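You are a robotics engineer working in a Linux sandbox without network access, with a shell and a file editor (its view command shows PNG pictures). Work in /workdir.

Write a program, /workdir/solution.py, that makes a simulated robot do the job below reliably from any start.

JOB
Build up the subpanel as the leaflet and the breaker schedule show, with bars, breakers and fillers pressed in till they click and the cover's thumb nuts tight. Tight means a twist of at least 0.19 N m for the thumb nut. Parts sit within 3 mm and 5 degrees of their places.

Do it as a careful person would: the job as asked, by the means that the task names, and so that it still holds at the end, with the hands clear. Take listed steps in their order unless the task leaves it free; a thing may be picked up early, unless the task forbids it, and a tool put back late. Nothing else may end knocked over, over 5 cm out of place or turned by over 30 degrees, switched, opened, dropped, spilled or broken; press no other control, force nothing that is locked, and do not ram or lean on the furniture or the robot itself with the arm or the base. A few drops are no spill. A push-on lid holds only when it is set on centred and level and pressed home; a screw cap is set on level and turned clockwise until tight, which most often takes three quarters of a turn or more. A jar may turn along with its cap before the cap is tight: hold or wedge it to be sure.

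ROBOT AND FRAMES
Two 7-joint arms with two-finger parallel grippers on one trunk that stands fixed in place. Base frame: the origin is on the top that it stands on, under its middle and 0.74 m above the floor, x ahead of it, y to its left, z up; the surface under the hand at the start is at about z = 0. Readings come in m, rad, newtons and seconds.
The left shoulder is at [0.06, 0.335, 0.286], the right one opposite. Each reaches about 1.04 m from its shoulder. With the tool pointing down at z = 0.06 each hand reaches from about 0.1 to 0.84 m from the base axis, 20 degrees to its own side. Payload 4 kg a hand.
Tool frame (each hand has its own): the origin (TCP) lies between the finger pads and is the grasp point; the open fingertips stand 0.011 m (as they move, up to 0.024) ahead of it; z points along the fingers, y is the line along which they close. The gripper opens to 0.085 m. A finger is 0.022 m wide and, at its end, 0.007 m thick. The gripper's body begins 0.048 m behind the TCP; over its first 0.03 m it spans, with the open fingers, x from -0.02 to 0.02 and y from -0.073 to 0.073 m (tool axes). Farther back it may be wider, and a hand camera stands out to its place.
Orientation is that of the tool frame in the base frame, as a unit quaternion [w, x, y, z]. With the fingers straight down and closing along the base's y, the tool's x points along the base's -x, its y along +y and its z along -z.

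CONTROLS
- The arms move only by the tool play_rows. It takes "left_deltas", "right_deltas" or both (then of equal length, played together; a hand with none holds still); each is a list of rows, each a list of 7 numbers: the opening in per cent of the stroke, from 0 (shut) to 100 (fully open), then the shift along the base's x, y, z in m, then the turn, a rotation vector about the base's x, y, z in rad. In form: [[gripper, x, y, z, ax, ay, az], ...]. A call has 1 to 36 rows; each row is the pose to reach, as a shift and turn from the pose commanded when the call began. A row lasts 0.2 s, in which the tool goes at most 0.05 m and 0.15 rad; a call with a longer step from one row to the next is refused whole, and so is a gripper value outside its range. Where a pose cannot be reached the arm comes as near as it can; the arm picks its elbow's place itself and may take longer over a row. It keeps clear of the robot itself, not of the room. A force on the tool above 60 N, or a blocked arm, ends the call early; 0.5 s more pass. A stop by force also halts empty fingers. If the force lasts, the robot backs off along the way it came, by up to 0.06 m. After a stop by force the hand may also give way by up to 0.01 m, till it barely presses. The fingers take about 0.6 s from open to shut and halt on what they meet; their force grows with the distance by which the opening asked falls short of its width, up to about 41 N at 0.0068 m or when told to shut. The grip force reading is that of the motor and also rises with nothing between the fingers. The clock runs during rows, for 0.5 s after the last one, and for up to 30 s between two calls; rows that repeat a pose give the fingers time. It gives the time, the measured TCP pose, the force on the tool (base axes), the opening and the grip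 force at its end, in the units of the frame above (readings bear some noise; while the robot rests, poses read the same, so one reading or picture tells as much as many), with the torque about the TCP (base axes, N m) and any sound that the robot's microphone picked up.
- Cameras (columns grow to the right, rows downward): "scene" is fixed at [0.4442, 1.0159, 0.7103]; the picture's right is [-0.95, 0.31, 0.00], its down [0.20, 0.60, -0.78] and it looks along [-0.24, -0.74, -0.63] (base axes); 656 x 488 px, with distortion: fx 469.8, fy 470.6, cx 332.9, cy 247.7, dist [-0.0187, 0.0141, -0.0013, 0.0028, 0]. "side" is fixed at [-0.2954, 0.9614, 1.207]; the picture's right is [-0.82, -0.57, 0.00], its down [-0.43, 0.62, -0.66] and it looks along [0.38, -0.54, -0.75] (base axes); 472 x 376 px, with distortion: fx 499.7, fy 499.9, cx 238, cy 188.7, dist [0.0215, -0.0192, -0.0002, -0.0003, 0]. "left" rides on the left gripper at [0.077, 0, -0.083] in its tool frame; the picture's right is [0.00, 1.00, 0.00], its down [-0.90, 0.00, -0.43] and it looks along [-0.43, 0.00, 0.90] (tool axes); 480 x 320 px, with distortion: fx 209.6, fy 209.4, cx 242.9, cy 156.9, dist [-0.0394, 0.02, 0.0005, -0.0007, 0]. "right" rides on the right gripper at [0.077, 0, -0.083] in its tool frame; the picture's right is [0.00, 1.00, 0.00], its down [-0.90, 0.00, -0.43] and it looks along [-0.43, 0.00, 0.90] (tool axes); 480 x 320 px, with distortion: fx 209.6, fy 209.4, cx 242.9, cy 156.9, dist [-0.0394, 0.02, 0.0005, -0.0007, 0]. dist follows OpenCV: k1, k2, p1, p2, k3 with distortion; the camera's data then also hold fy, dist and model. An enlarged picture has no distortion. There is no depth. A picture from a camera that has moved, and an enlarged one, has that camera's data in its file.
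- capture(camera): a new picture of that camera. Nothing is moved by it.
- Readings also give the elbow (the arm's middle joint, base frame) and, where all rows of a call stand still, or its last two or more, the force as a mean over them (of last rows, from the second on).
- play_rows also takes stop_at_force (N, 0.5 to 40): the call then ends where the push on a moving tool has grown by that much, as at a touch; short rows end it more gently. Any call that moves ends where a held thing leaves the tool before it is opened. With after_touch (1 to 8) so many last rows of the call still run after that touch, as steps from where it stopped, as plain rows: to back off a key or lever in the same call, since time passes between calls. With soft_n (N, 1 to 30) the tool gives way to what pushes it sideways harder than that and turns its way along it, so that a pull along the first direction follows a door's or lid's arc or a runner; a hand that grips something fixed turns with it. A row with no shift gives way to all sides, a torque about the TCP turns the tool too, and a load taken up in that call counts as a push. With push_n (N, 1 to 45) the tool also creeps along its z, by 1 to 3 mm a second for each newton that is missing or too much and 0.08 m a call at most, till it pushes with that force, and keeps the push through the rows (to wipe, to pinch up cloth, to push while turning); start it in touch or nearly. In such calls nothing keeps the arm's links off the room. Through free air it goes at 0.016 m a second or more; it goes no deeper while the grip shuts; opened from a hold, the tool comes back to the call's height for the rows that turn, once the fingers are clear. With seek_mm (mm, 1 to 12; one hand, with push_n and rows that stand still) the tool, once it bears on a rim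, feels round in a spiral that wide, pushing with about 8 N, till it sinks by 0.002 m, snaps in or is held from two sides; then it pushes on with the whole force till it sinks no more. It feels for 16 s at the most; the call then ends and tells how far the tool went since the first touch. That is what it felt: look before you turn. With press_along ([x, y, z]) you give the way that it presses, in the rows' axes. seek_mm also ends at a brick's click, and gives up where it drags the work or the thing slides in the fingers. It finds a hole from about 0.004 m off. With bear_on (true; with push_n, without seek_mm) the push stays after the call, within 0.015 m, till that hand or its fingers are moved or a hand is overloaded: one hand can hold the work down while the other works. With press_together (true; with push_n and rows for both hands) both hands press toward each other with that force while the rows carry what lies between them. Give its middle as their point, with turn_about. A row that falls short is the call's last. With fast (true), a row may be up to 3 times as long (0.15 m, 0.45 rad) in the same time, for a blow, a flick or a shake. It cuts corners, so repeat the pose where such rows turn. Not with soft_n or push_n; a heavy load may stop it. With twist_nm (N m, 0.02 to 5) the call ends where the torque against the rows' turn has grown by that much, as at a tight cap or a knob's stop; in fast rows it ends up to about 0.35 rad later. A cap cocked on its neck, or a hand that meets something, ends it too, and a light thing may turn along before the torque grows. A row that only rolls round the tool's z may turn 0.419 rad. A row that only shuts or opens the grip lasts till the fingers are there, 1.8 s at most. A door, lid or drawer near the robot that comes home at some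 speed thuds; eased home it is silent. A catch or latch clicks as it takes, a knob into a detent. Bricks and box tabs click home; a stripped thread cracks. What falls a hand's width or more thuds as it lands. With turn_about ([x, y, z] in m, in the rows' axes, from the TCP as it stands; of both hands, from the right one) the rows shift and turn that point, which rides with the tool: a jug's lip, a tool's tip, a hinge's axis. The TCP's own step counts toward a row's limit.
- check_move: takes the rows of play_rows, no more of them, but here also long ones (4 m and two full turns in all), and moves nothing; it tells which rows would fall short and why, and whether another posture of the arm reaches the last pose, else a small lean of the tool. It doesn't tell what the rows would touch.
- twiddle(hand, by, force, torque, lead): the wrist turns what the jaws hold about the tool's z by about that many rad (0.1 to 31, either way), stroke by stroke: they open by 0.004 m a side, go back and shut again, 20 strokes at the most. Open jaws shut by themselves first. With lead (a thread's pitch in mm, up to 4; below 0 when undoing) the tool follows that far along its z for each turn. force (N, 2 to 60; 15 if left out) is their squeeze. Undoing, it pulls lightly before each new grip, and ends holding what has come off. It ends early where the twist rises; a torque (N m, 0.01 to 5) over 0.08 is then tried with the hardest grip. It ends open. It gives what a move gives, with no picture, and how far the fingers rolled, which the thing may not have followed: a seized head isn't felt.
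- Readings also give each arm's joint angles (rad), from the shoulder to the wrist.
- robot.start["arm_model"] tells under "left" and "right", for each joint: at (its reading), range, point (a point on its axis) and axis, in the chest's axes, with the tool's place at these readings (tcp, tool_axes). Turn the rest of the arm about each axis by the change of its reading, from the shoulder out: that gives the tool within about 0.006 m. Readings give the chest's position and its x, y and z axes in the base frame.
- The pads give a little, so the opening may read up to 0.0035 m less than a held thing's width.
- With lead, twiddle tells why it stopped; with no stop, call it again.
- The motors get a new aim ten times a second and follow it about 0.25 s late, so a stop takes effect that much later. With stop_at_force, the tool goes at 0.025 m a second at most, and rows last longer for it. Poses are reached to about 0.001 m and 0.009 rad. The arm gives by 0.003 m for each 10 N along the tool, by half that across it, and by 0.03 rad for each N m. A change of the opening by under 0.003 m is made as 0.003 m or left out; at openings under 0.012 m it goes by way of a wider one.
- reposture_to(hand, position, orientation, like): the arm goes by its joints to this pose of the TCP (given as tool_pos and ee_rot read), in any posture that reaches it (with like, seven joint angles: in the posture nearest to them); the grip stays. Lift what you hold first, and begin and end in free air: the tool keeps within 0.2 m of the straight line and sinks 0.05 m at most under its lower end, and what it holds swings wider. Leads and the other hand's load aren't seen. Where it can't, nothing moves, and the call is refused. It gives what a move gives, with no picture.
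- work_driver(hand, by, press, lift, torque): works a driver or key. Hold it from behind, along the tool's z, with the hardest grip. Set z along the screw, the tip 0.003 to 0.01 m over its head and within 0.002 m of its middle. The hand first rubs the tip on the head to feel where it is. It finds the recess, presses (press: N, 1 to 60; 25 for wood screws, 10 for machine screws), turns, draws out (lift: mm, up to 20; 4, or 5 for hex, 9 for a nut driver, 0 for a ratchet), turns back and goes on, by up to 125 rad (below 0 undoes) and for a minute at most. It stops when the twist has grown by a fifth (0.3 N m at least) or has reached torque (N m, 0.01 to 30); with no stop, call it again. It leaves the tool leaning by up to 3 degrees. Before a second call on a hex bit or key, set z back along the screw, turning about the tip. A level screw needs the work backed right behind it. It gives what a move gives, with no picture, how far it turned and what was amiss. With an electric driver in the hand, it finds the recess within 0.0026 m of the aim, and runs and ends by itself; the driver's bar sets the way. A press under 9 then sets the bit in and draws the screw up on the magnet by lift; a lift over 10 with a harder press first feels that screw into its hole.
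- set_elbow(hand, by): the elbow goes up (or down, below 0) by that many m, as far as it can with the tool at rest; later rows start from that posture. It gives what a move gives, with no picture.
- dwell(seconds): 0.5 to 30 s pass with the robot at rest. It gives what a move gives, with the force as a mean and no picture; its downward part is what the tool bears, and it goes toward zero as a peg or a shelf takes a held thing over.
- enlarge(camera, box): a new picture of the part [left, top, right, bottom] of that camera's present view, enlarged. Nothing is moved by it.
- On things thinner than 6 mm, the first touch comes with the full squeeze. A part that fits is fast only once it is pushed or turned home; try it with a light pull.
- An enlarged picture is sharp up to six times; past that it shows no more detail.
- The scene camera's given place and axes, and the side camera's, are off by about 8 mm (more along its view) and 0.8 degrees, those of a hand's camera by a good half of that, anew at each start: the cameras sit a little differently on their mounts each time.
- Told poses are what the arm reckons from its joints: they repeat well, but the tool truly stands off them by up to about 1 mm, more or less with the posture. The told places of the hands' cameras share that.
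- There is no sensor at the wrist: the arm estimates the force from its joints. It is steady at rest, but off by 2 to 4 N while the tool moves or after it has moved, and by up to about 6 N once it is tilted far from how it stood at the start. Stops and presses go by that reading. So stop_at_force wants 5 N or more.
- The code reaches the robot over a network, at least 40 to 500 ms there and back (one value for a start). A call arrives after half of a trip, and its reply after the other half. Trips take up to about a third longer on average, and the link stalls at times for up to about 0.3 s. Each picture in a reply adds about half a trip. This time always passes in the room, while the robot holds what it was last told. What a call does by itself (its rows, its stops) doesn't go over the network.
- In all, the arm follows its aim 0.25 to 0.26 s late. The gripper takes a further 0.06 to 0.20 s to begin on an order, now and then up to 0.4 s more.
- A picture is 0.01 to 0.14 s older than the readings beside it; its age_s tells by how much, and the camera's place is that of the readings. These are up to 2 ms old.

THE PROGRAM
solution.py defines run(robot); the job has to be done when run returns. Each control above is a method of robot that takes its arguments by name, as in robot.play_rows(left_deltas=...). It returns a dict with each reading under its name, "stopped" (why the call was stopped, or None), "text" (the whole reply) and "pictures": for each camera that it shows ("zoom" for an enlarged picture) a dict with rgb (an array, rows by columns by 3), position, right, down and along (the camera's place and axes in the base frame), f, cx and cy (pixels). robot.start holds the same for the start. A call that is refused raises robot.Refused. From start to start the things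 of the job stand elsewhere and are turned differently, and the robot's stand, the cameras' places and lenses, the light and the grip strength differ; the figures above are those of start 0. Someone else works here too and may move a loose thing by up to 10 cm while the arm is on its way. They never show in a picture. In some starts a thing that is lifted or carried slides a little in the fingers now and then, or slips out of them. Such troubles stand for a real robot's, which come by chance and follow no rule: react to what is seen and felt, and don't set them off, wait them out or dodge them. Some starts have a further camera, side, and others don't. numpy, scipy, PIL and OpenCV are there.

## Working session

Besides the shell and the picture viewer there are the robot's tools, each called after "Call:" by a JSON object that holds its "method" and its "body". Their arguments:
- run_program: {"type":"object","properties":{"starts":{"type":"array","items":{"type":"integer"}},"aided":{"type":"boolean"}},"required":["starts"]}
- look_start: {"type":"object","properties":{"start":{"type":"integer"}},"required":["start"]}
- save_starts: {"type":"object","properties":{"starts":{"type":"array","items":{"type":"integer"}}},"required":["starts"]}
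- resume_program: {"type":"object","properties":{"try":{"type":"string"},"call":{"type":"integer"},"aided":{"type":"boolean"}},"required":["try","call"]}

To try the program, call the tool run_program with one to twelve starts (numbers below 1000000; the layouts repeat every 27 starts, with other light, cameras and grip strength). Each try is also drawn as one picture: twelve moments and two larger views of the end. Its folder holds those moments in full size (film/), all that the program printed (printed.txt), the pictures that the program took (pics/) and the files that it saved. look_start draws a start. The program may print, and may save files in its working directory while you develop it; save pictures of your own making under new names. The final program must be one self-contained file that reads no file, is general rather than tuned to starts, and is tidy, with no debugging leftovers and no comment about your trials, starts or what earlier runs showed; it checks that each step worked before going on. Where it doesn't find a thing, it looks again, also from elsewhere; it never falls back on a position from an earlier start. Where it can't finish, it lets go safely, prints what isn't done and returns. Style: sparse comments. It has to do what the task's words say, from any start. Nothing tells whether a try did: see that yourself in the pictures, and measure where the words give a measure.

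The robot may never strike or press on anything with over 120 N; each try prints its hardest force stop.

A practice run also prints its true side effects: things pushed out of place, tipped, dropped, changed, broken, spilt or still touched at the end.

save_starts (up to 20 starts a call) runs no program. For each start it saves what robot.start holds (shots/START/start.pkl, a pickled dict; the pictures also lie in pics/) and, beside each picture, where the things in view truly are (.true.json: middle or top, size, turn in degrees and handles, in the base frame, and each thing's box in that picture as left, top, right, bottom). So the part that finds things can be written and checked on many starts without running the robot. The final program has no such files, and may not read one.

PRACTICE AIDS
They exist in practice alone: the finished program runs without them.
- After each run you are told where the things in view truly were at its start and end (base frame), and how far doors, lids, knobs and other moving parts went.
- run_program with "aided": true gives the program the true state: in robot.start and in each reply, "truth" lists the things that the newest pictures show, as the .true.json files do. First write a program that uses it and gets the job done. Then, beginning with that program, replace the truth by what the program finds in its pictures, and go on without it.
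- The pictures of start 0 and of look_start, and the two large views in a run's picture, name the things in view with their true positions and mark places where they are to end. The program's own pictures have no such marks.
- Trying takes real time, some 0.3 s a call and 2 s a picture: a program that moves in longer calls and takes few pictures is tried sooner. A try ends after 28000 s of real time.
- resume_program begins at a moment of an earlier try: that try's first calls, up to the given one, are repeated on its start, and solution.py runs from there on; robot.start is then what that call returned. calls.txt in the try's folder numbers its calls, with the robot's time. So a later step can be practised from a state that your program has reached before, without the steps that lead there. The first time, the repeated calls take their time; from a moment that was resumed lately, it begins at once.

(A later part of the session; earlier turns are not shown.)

View /workdir/runs/038_start211/film.png

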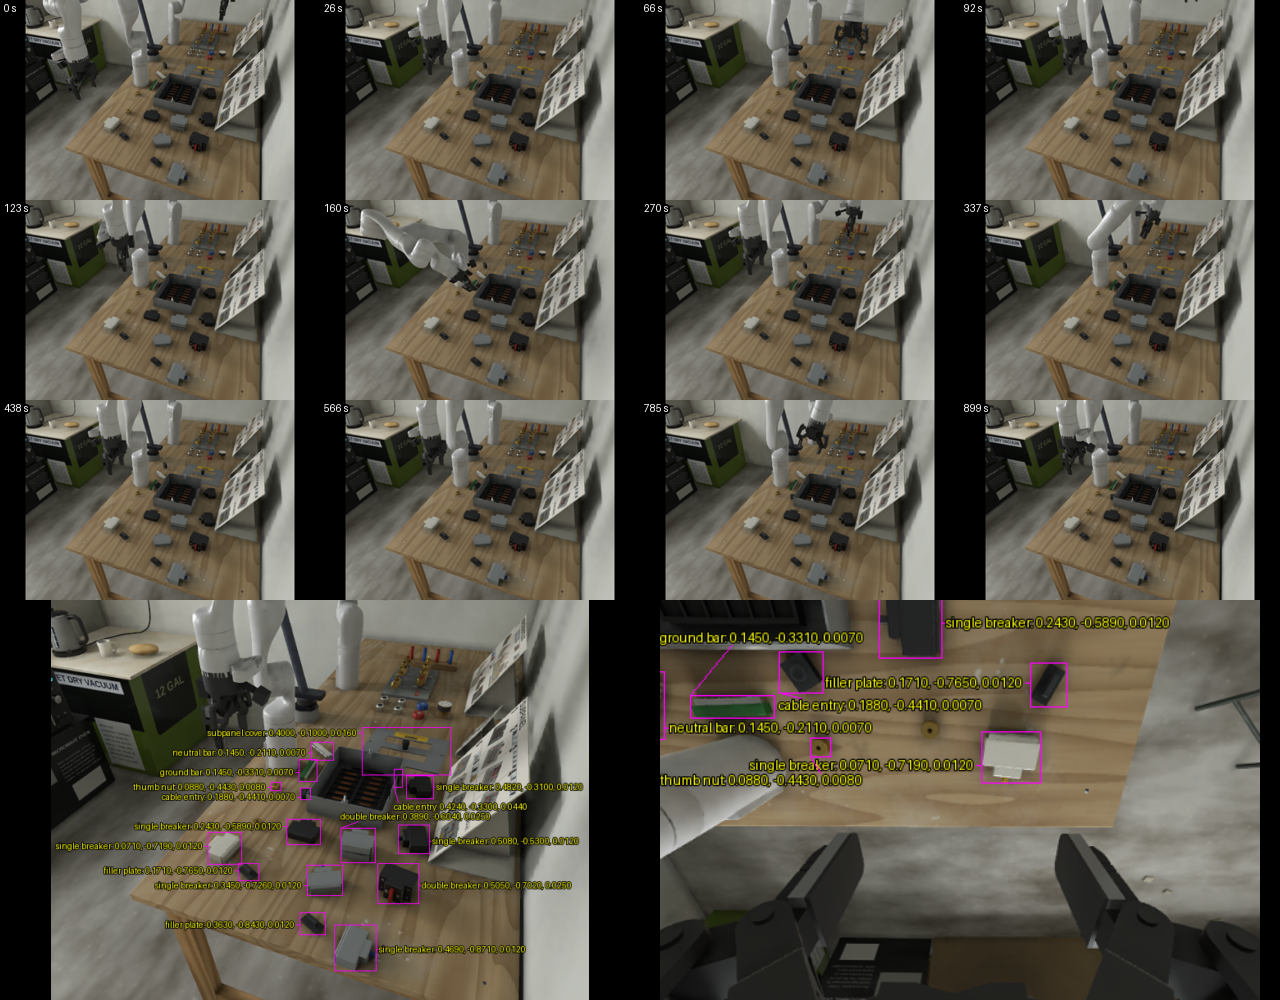

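```bash
cd /workdir; wc -l parts/*; cat parts/40_plan*
```

```text
   100 parts/00_head.py
   193 parts/10_shapes.py
   229 parts/15_view.py
   224 parts/16_find.py
   188 parts/20_arm.py
    44 parts/25_calib.py
   103 parts/30_table.py
   104 parts/35_strays.py
   327 parts/40_plan.py
    15 parts/45_steps.py
   220 parts/50_hands.py
   163 parts/60_work.py
   240 parts/70_build.py
  2150 total
# ---------------------------------------------------------------- planning

SLACK, HOVER = 0.1, 0.1
# How much wider than a part the fingers stand to take it and to let it go.
PLAY, RELEASE = 0.009, 0.006
# The tool's pose in the part's frame; a hand that comes askew turns the part by skew as it shuts.
Grasp = namedtuple('Grasp', 'tool width play skew', defaults=(PLAY, np.eye(4)))
Move = namedtuple('Move', 'arm grasp goal')
LEAN = 57 * DEG
# The axis that a light part tips upright by itself, and from how far, when it is let go.
TIPPING = {'filler': (Z, 35 * DEG), 'nut': (Z, 25 * DEG), 'entry': (Y, 35 * DEG)}
PAD = block(np.arange(-10, 11, 2.5), [0], np.arange(-29, 0, 2.5)) * MM
AROUND = [heading(angle * DEG) for angle in range(0, 180, 30)]

# Closing axis, width and middle (mm) of the ways to hold a part for moving it.
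ON_BREAKER = [(Y, 76, (0, 0, 28)), (Y, 40, (0, 0, 59)), (Z, 45, (0, 34, 22.5)), (Z, 45, (0, -34, 22.5)),
              (Z, 60, (0, 18, 30)), (Z, 60, (0, -18, 30))]
PINCHES = {'single': ON_BREAKER + [(X, 24.8, (0, 0, 30))],
           'double': ON_BREAKER + [(X, 50.2, (0, 0, 30))],
           'bar': [(Z, 24, (0, y, 12)) for y in (0, -24, 24)] + [(X, 14, (0, 0, 9))],
           'entry': [(Y, 13.2, (0, 0, 19)), (X, 38, (0, 0, 19))],
           'filler': [(Y, 30, (0, 0, 19)), (X, 8, (0, 0, 19)), (Y, 47.6, (0, 0, 7)), (X, 24.6, (0, 0, 7))],
           'nut': [(closing, 25.6, (0, 0, 12)) for closing in AROUND],
           'cover': []}

# Closing axes, width, fingertip places (mm) and leans (degrees) of the ways to hold a part for seating it.
SEAT_HOLDS = {'single': ([Y], 40, [(0, 0, 45.5)], (0, 12, 24, 36)),
              'double': ([Y], 40, [(0, 0, 45.5)], (0, 12, 24, 36)),
              'bar': ([X], 8, [(0, 24, 16.4), (0, -24, 16.4)], (0, 10, 20)),
              'entry': ([Y], 13.2, [(0, 0, 14)], (0, 12, 24)),
              'filler': ([Y], 30, [(0, 0, 9.2)], (0, 12, 24, 36)),
              'cover': ([X, Y], 24, [(0, 0, 7)], (0, 12, 24)),
              'nut': (AROUND, 25.6, [(0, 0, 5)], (0, 8, 11))}
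# The same for pressing on the parts that click; on a breaker the fingers stand astride the toggle.
PRESSES = {'single': ([Y], 18, [(0, 0, 60.5)], (0, 12, 24, 36), 10),
           'double': ([Y], 18, [(0, 0, 60.5)], (0, 12, 24, 36), 10),
           'bar': ([Y], 0, [(0, 0, 24)], (0, 12, 24)),
           'filler': ([X, Y], 0, [(0, 0, 23.5)], (0, 12, 24, 36))}


def grasp_at(closing, approach, tip, width):
    return Grasp(pose(frame(closing, approach), tip - tip_reach(width) * approach), width)


def grasps_from_above(closings, width, tips, leans, edge=0):
    """With edge, leaning fingers stand so much aside that their lower edge comes over the place."""
    for closing, tip, lean, s in itertools.product(closings, tips, {*leans, *(-lean for lean in leans)}, (1, -1)):
        lift = 11 * np.sin(abs(lean) * DEG) + min(2, abs(lean) / 9)
        tip = tip + lift * Z - edge * np.sign(lean) * np.cross(closing, Z)
        yield grasp_at(s * closing, turn(lean * DEG * closing) @ -Z, tip * MM, width * MM)


def loose_grasps(kind, T, bold):
    """Holds of a part as it lies, with the fingers leaning; bold ones also come off centre or askew."""
    up, lowest = T[2, :3], apply(T, SHAPES[kind].corners)[:, 2].min()
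    floor = 0.003 if lowest < 0.002 else lowest + 0.0045
    shifts = list(itertools.product((0, 0.007, -0.007), (0, 0.004, 0.009))) if bold else [(0, 0)]
    twists = np.array([(0, 0), (22, 0), (-22, 0), (0, 16), (0, -16)][:1 + 4 * bold]) * DEG
    leans = np.array([0, 20, -20, 35, -35, 45, -45, 55, -55][:5 if bold else 9]) * DEG
    for closing, width, middle in PINCHES[kind]:
        if abs(closing @ up) < (0.7 if bold else 0.35):
            down = unit(closing * (closing @ up) - up)
            across = np.cross(closing, down)
            for (aside, lift), twist, lean, s in itertools.product(shifts, twists, leans, (1, -1)):
                approach = turn(lean * closing) @ down
                tip = np.array(middle) * MM + aside * across + 0.006 * approach
                play = 0.02 if twist.any() else PLAY
                skew = turn(twist @ (down, across))
                tilt = abs(skew @ closing @ up) * (width * MM + play + 0.014) / 2
                tip += up * (lift + max(0, floor + tilt + 0.011 * abs(np.sin(lean)) - apply(T, tip)[2]))
                yield grasp_at(s * closing, approach, tip, width * MM)._replace(play=play,
                                                                                skew=pose(skew, tip - skew @ tip))


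def touches_on_top(kind, T):
    """Ways to rest the shut fingertips, or an edge of them, on top of a part that lies on the table."""
    shape = SHAPES[kind]
    corners = apply(T, shape.corners)
    spots = apply(T, shape.centre + np.outer((0, 0.6, -0.6), Y) * shape.corners[:, 1].max())
    spots[:, 2] = corners[:, 2].max() - MM
    tilts = () if kind in TIPPING else (15 * DEG, 30 * DEG)
    if corners[:, 2].min() < MM and spots[0, 2] < 0.06:
        for spot, yaw, (tilt, side) in itertools.product(
                spots[shape.contains(apply(inverse(T), spots))], np.arange(0, 360, 30) * DEG,
                [(0, 0), *itertools.product(tilts, np.arange(0, 360, 90) * DEG)]):
            R = tool_axes(yaw, tilt, yaw + side)
            edge = np.array([0.011 * np.cos(side), -0.007 * np.sin(side), 0]) * (tilt > 0)
            yield Grasp(inverse(T) @ pose(R, spot - R @ (edge + tip_reach(0) * Z)), 0, 0)


def hand_on(width, play):
    return hand_shape(round(min(STROKE, width + play) / MM))


def is_sound(kind, grasp, up):
    """Whether the open hand comes down over the part untouched, and both pads then bear on it."""
    shape, pads = SHAPES[kind], [PAD + (0, s * (grasp.width / 2 - MM), tip_reach(grasp.width)) for s in (-1, 1)]
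    if min(shape.contains(apply(grasp.tool, pad)).sum() for pad in pads) < (3 if kind in TIPPING else 7):
        return False
    hand, tool = hand_on(grasp.width, grasp.play), grasp.skew @ grasp.tool
    return not (shape.hides(apply(tool, hand.points[hand.points[:, 2] > -0.06]), 10 * up, MM).any()
                or hand.hides(apply(inverse(tool), shape.points), -10 * up @ tool[:3, :3], MM).any())


def sides_up(kind, toward):
    """The directions that may point up as the part is set down, the nearest to toward first."""
    ups = {tuple(rest.up * (x, y, 1)) for rest in USUAL_RESTS + ODD_RESTS if rest.kind == kind
           for x in (1, -1) for y in (1, -1)}
    if kind == 'nut':
        ups = {tuple(s * up) for up in (Z, *AROUND) for s in (1, -1)}
    return sorted(np.array(sorted(ups)), key=lambda up: -up @ toward)


def settled(kind, T):
    """The pose in which a part comes to rest that is let go at T, just over the table."""
    shape, up = SHAPES[kind], T[:3, :3] @ sides_up(kind, T[2, :3])[0]
    T = nudged(T, np.r_[0, 0, 0, np.cross(up, Z) / np.sinc(np.arccos(min(1, up[2])) / np.pi)], apply(T, shape.centre))
    return shifted(T, -apply(T, shape.corners)[:, 2].min() * Z)


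def best_of(options):
    """The option that begins with the greatest ease."""
    return max(options, key=lambda option: option[0], default=None)


def ranked(options):
    return sorted((option for option in options if option[0] > 0), key=lambda option: -option[0])


class Planner:
    """Finds the next move that brings a part toward its seat, as if the parts in without were gone."""

    def __init__(self, cell, part, seat=np.eye(4), without=()):
        self.table, self.arms, self.barred = cell.table, cell.arms, cell.barred
        self.kind, self.seat, self.meetings = part.kind, cell.table.box @ seat, {}
        self.heights, self.around = (self.table.heights([part, *without], box) for box in (True, False))

    @cached_property
    def seatings(self):
        return self.ways_in(SEAT_HOLDS[self.kind])

    def ways_in(self, holds):
        """The handiest Moves that end with the part in its seat; a hand leans only where it has to."""
        angles = {'cover': [0], 'nut': range(0, 360, 30)}.get(self.kind, [0, 180])
        goals = [self.seat @ pose(turn(angle * DEG * Z)) for angle in angles]
        ways = []
        for arm, grasp in itertools.product(self.arms, grasps_from_above(*holds)):
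            rolls = self.kind == 'nut' and grasp.tool[2, 2] < -0.999
            wound = (goal for goal in goals if not rolls or arm.posture(goal @ grasp.tool)[6] < -1.9)
            for ease, goal in ranked((self.ease(arm, goal, grasp, self.around), goal) for goal in wound):
                if self.table.admits(hand_on(grasp.width, RELEASE), goal @ grasp.tool):
                    straightness = grasp.tool[2, 2] ** (200 if self.kind == 'nut' else 6)
                    ways.append((min(ease, 0.5) * straightness, Move(arm, grasp, goal)))
                    break
        return [way for way in ways if way[0] > 0.7 * best_of(ways)[0]]

    def ease(self, arm, T, grasp, heights=None):
        """Above 0 where the arm can come down to this hold of the part at T; the more the better."""
        tool, heights = T @ grasp.tool, self.heights if heights is None else heights
        slack = arm.slack(tool) if -tool[2, 2] > np.cos(LEAN) else 0
        if slack > SLACK:
            slack = min(slack, arm.slack(shifted(tool, HOVER * Z)) + 0.05)
        if slack <= SLACK or clearance(heights, hand_on(grasp.width, grasp.play), tool) < MM:
            return 0
        if any(arm is other and np.abs(step_between(tool, pose) * (5, 5, 5, 1, 1, 1)).max() < 0.15
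               for other, pose in self.barred):
            return 0
        return min(slack, 0.45) + 0.2 * (clearance(heights, hand_on(grasp.width, 0.024), tool) > 0)

    def snug_ease(self, arm, T, grasp):
        """The same for a hand that may also reach into the narrows of the box."""
        ease = self.ease(arm, T, grasp)
        if not ease and self.table.in_box(T[:3, 3], 0.05):
            ease = 0.5 * self.ease(arm, T, grasp, self.around)
            return ease and ease * self.table.admits(hand_on(grasp.width, grasp.play), T @ grasp.tool)
        return ease

    def direct(self, T):
        """The best way from T straight into the seat, with its ease."""
        judge = self.snug_ease if self.table.in_box(T[:3, 3]) else self.ease
        options = ranked((judge(move.arm, T, move.grasp), ease, move) for ease, move in self.seatings
                         if T[2, 2] > 0.97 or T[2, 2] > 0.8 and is_sound(self.kind, move.grasp, T[2, :3]))
        best = max(options, key=lambda option: option[0] + 4 * option[1], default=None)
        return best and best[::2]

    def holds(self, T, bold=False, up=None):
        """The sound holds of the part at T from which it can land with up upward, the handiest first."""
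        shape, options = SHAPES[self.kind], []
        grasps = (grasp for grasp in loose_grasps(self.kind, T, bold) if up is None or self.can_land(grasp, up))
        for arm, grasp in itertools.product(self.arms, grasps):
            ease = (self.snug_ease if bold else self.ease)(arm, T @ grasp.skew, grasp)
            lever = np.linalg.norm(apply(inverse(grasp.tool), shape.centre)[0])
            options.append((ease * (1 - 6 * lever) * (0.6 if grasp.play > PLAY else 1), arm, grasp))
        return (option for option in ranked(options) if is_sound(self.kind, option[2], T[2, :3]))

    @cached_property
    def spots(self):
        return self.table.spots(self.heights)

    def can_land(self, grasp, up):
        axis, tipping = TIPPING.get(self.kind, (Z, 0))
        return -grasp.tool[:3, 2] @ up > np.cos(LEAN + tipping * (abs(axis @ up) == 1))

    def landings(self, arm, grasp, up, near):
        """Poses at which the arm can let go of the part so that it rests with up upward, the handiest first."""
        if not self.can_land(grasp, up):
            return
        excess = np.arccos(min(1, -grasp.tool[:3, 2] @ up)) - LEAN
        if excess > 0:
            up = turn((excess + 2 * DEG) * unit(np.cross(grasp.tool[:3, 2], up))) @ up
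        T = resting(self.kind, up)
        flat, hand = apply(T, SHAPES[self.kind].corners), apply(T @ grasp.tool, hand_on(grasp.width, 0).corners)
        lift = np.clip(1.5 * MM - hand[:, 2].min(), 0, 0.007 * (self.kind in TIPPING)) * Z
        spots = self.spots[self.spots[:, 2] > np.hypot(flat[:, 0], flat[:, 1]).max() + 0.002]
        reach = np.linalg.norm(spots[:, :2] - arm.shoulder[:2], axis=1)
        costs = (0.3 * np.linalg.norm(spots[:, :2] - near[:2], axis=1) + np.maximum(np.abs(reach - 0.42), 0.1)
                 - 2 * np.minimum(spots[:, 2], 0.07))
        chosen = []
        for spot in spots[np.argsort(costs)] * (1, 1, 0):
            if len(chosen) < 30 and all(np.linalg.norm(spot - other) > 0.05 for other in chosen):
                chosen.append(spot)
                poses = [pose(turn(yaw * DEG * Z), spot + lift) @ T for yaw in range(0, 360, 30)]
                yield from ranked((self.ease(arm, goal, grasp), goal) for goal in poses)

    def set_upright(self, arm, grasp, near, tries=90):
        """Where to stand the held part so that it can go into its seat from there."""
        options = []
        for ease, T in itertools.islice(self.landings(arm, grasp, Z, near), tries):
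            onward = self.direct(settled(self.kind, T))
            if onward:
                options.append((min(ease, onward[0]), T))
                if options[-1][0] > 0.5:
                    break
        return best_of(options)

    def by_table(self, T, tries=8):
        options = []
        for ease, arm, grasp in itertools.islice(self.holds(T, up=Z), tries):
            landing = self.set_upright(arm, grasp, self.table.box[:3, 3], 12 * tries)
            if landing:
                options.append((min(ease, landing[0]) + 0.3 * min(-grasp.tool[2, 2], -(T @ grasp.tool)[2, 2]),
                                Move(arm, grasp, landing[1])))
                if options[-1][0] > 0.7:
                    break
        return best_of(options)

    def meeting(self, arm, grasp):
        """Where a bar held on its side is passed to the other hand: (ease, its pose, the other's hold)."""
        key = arm, (grasp.tool.round(3) + 0).tobytes()
        if key not in self.meetings:
            other, end = self.arms[arm is self.arms[0]], np.sign(grasp.tool[1, 3])
            theirs = next(hold for hold in grasps_from_above(*SEAT_HOLDS['bar'][:3], [0])
                          if hold.tool[1, 3] * end < 0 > hold.tool[1, 0] * end)
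            options = []
            for x, y, yaw in itertools.product((0.24, 0.3, 0.36), np.linspace(-0.15, 0.15, 7), range(0, 360, 15)):
                T = shifted(resting('bar', unit(Z - np.sign(grasp.tool[0, 2]) * X), (x, y), yaw * DEG), 0.13 * Z)
                if (T @ grasp.tool)[1, 2] * arm.side < -0.45:
                    slack = min(arm.slack(T @ grasp.tool), other.slack(T @ theirs.tool))
                    over_box = self.table.in_box(T[:3, 3], 0.04)
                    options.append((min(slack, 0.45) - 0.1 * over_box - 0.1 * abs(y), T, theirs))
            self.meetings[key] = best_of(options)
        return self.meetings[key]

    def by_hand(self, T):
        """A bar is taken by one end, with the camera and any lean toward that end, and passed on."""
        options = []
        for ease, arm, grasp in self.holds(T) if self.kind == 'bar' else []:
            camera, _, approach, place = grasp.tool[1]
            if abs(grasp.tool[0, 2]) > 0.8 and camera * place > 0.01 and approach * place < 1e-4:
                meeting = self.meeting(arm, grasp)[0]
                if meeting > SLACK:
                    options.append((min(ease, meeting + 0.2) - 0.2 * abs(approach), Move(arm, grasp, None)))
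        return best_of(options)

    def after_pass(self, arm, grasp):
        for _, move in self.seatings:
            if move.arm is arm and np.allclose(move.grasp.tool, grasp.tool):
                return 'seat', move
        landing = self.set_upright(arm, grasp, self.table.box[:3, 3])
        if landing is None:
            raise Trouble('there is no room to stand the bar')
        return 'set down', Move(arm, grasp, landing[1])

    def onward(self, T, tries=8):
        for action, way in (('seat', self.direct), ('pass', self.by_hand),
                            ('set down', lambda T: self.by_table(T, tries))):
            option = way(T)
            if option:
                return action, option[1]

    def asides(self, T, bold):
        """Moves that lay the part elsewhere, first with the same side up."""
        for up in sides_up(self.kind, T[2, :3]):
            for _, arm, grasp in itertools.islice(self.holds(T, bold, up), 8):
                landings = itertools.islice(self.landings(arm, grasp, up, self.table.box[:3, 3]), 0, 150, 3)
                yield from (Move(arm, grasp, goal) for ease, goal in landings if ease > 0.3)

    def set_aside(self, T, suits, bold=False, tries=None):
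        for move in itertools.islice(self.asides(T, bold), tries):
            if suits(settled(self.kind, move.goal)):
                return 'set down', move

    def drag_out(self, T):
        """A Move that draws the part along the table, under the shut fingertips, to where it can be held."""
        points = apply(T, SHAPES[self.kind].points)
        touches = ranked((self.ease(arm, T, grasp) * (0.5 - (T @ grasp.tool)[2, 2]), arm, grasp)
                         for arm, grasp in itertools.product(self.arms, touches_on_top(self.kind, T)))[:12]
        for distance, angle in itertools.product((0.03, 0.06, 0.09, 0.12), range(0, 360, 15)):
            shifts = np.linspace(0, distance * heading(angle * DEG), 7)
            snags = [(self.heights[TABLE.cells(points + shift)] > points[:, 2] + MM).sum() for shift in shifts]
            if touches and max(snags) == snags[0] and not snags[-1]:
                ease, arm, grasp = best_of((min(self.ease(arm, shifted(T, shift), grasp) for shift in shifts[2::2])
                                            * ease, arm, grasp) for ease, arm, grasp in touches)
                if ease and next(self.holds(shifted(T, shifts[-1])), [0])[0] > 0.5:
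                    return 'drag', Move(arm, grasp, shifted(T, shifts[-1]))

    def next_move(self, T):
        """What to do with the part at T, and the Move; None where there is no way."""
        def suits(goal):
            return self.onward(goal, 2)

        def aside(bold):
            return (self.set_aside(T, suits, bold)
                    or self.set_aside(T, lambda goal: self.set_aside(goal, suits), bold, tries=8))

        if self.seatings:
            return self.onward(T) or aside(False) or self.drag_out(T) or aside(True)
```

```bash
cd /workdir; cat src/t4.py; cat src/t41.py; cat src/t40.py; cat dev.sh; cat mk.sh
```

```text
# offline planner test on state_0.pkl files or survey dirs
exec(open('/workdir/src/offline.py').read())
import os,gzip
class C: pass
def cell_of(d,k=0):
    c=C(); c.barred=[]; c.latched=[]; c.sounds=Counter()
    if os.path.exists(d+f'/state_{k}.pkl'):
        st=pickle.load(gzip.open(d+f'/state_{k}.pkl')); c.arms=[]
        for x in st['arms']:
            a=Arm.__new__(Arm); vars(a).update(x); a.readings=st['readings']; a.load=None; c.arms.append(a)
        c.table=Table.__new__(Table); vars(c.table).update(st['table']); c.table.clutter=c.table.clutter.astype(np.float32); c.table.parts=[Part(*p) for p in st['parts']]; c.table.built=Shape.__new__(Shape); vars(c.table.built).update(st['built']); upgrade(c.table.built); c.needed=st['rest']['needed']
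    else:
        V,fa,st=load_run(d); c.arms=[Arm(Fake(st),n,st,c.sounds) for n in('left','right')]
        tb=c.table=Table(c.arms); tb.box=fa['right'].box; tb.parts=[Part(*a) for a in pickle.load(open(d+'/parts.pkl','rb'))]
        tb.map_clutter(V)
    if not hasattr(c.table,'area') or c.table.area.all(): c.table.mark_out()
    c.table.posts=[(p[0],p[-1]) for p in c.table.posts]; c.table.phantoms=getattr(c.table,'phantoms',[]); c.__class__=Builder
    return c
def dry(c,stop=None):
    tb=c.table; out=[]
    for k,(name,p) in enumerate(STEPS):
        if k==stop: break
        seat=pose(p=np.array(p)*MM); txt=name[:2]+':'
        for _ in range(9):
            try: part,P,act,mv=c.choose(name,seat)
            except Trouble as e: txt+='FAIL'; part=next((q for q in tb.parts if q.name==name),None); break
            txt+=('*' if part.name!=name else '')+mv.arm.name[0].upper()+('~' if mv.grasp.play>PLAY else '')+('' if part.kind not in BREAKERS or act=='seat' or mv.grasp.width==0.076 else str(round(mv.grasp.width*1000)))+{'seat':'s','pass':'p','set down':'d','drag':'g'}[act]
            if act=='pass':
                e,T,g=P.meeting(mv.arm,mv.grasp); act,mv=P.after_pass(c.other(mv.arm),g); txt+=act[2].replace('t','d').replace('a','s')
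            if act=='seat':
                lean=round(np.degrees(np.arccos(-mv.grasp.tool[2,2]))); txt+=str(lean or ''); break
            part.pose=mv.goal
        else: txt+='LOOP'
        if part in tb.parts: tb.parts.remove(part)
        tb.built=tb.built.joined(SHAPES[KINDS[name]],seat); out.append(txt)
    return out
if __name__=='__main__':
    for d in sys.argv[1:]:
        c=cell_of(d); t=time.time(); out=dry(c)
        print(d.split('start')[-1],(c.table.box[:2,3]*100).round(),'%ds'%(time.time()-t),*out)
import sys; args=sys.argv[1:]; sys.argv=sys.argv[:1]
exec(open('/workdir/src/t4.py').read().split('def dry')[0])
for d,pl in (('183',(0.48,-0.71)),('162',(0.53,-0.03))):
    c=cell_of('/workdir/runs/037_start'+d,16); tb=c.table; tb.parts=[]; seat=pose(p=np.array(STEPS[16][1])*MM)
    T=resting('nut',-Z,pl,0.3); part=Part('nut','thumb nut',T,2); tb.parts.append(part); P=Planner(c,part,seat)
    for m in list(P.asides(T,False))[:30:6]:
        G=settled('nut',m.goal); H=list(P.holds(G)); print(G[:3,3].round(2),G[:3,2].round(1),G[2,:3].round(1),[(a.name[0],round(np.degrees(np.arccos(-g.tool[2,2]))),round(float(x),2),P.can_land(g,Z)and len(list(itertools.islice(P.landings(a,g,Z,tb.box[:3,3]),24))), P.can_land(g,Z) and bool(P.set_upright(a,g,tb.box[:3,3],24))) for x,a,g in H if P.can_land(g,Z)],len(H))
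    for g in loose_grasps('nut',G,False): print(round(np.degrees(np.arccos(-g.tool[2,2]))),is_sound('nut',g,G[2,:3]),end='; ')
    print()
# planner Monte Carlo on odd poses: t40 seed n kinds...
import sys; args=sys.argv[1:]; sys.argv=sys.argv[:1]
exec(open('/workdir/src/t4.py').read().split('def dry')[0]); cv2.setNumThreads(1)
rng=np.random.default_rng(int(args[0])); D=sorted(glob.glob('/workdir/runs/037_*'))
CASES={'eu':('entry',-Z,1),'ey':('entry',Y,1),'ex':('entry',X,1),'nu':('nut',-Z,16),'nx':('nut',X,16),'dy':('double',Y,4),'sy':('single',Y,5),'sx':('single',X,5),'dx':('double',X,4),'fx':('filler',ODD_RESTS[5].up,14),'fy':('filler',ODD_RESTS[6].up,14),'bx':('bar',X,3),'bz':('bar',Z,3),'nz':('nut',Z,16),'ez':('entry',Z,1),'fz':('filler',Z,14)}
for case in args[2:]:
    kind,up,k=CASES[case]; res=[]; t0=time.time()
    for i in range(int(args[1])):
        d=D[rng.integers(len(D))]
        if not os.path.exists(d+f'/state_{k}.pkl'): continue
        c=cell_of(d,k); tb=c.table; name=STEPS[k][0]; seat=pose(p=np.array(STEPS[k][1])*MM)
        tb.parts=[p for p in tb.parts if p.name!=name]; H=tb.heights(); sh=SHAPES[kind]
        cells=np.argwhere(tb.field&(H==0))
        while True:
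            T=resting(kind,up,TABLE.point(*cells[rng.integers(len(cells))]),rng.uniform(0,6.28))
            if (H[TABLE.cells(apply(T,sh.points))]==0).all(): break
        part=Part(kind,name,T,2); tb.parts.append(part); txt=''; at=T[:2,3].round(2)
        for m in range(9):
            try: p,P,act,mv=c.choose(name,seat)
            except Trouble: txt+='FAIL'; break
            txt+='*'*(p is not part)+'~'*(mv.grasp.play>PLAY)+act[0+2*(act=='seat')]
            if act in('seat','pass'): break
            p.pose=settled(p.kind,mv.goal) if act!='drag' else mv.goal
        else: txt+='LOOP'
        if os.environ.get('V'): print(txt,d[-3:],at,'%.0fs'%(time.time()-t0),flush=True)
        res.append(txt if txt[-1] in 'ap' else f'{txt}@{d[-3:]}{at}')
    print(case,'%.0fs'%(time.time()-t0),dict(Counter(res)),flush=True)
#!/bin/bash
echo "RESUME=${1:-None}; LAST=${2:-17}; DROPS=${3:-None}; PROFILE=${4:-0}; SEED=${5:-0}; CAP=${6:-2400}; UNDO=${7:-0}; FIRST=${8:-0}" > /tmp/cfg.py; /workdir/mk.sh src/dev_head.py /tmp/cfg.py src/full.py
#!/bin/bash
cd /workdir; for f in parts/*.py; do cat $f; echo; echo; done > solution.py; for f in "$@"; do cat $f >> solution.py; done; python3 -m py_compile solution.py; date
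```

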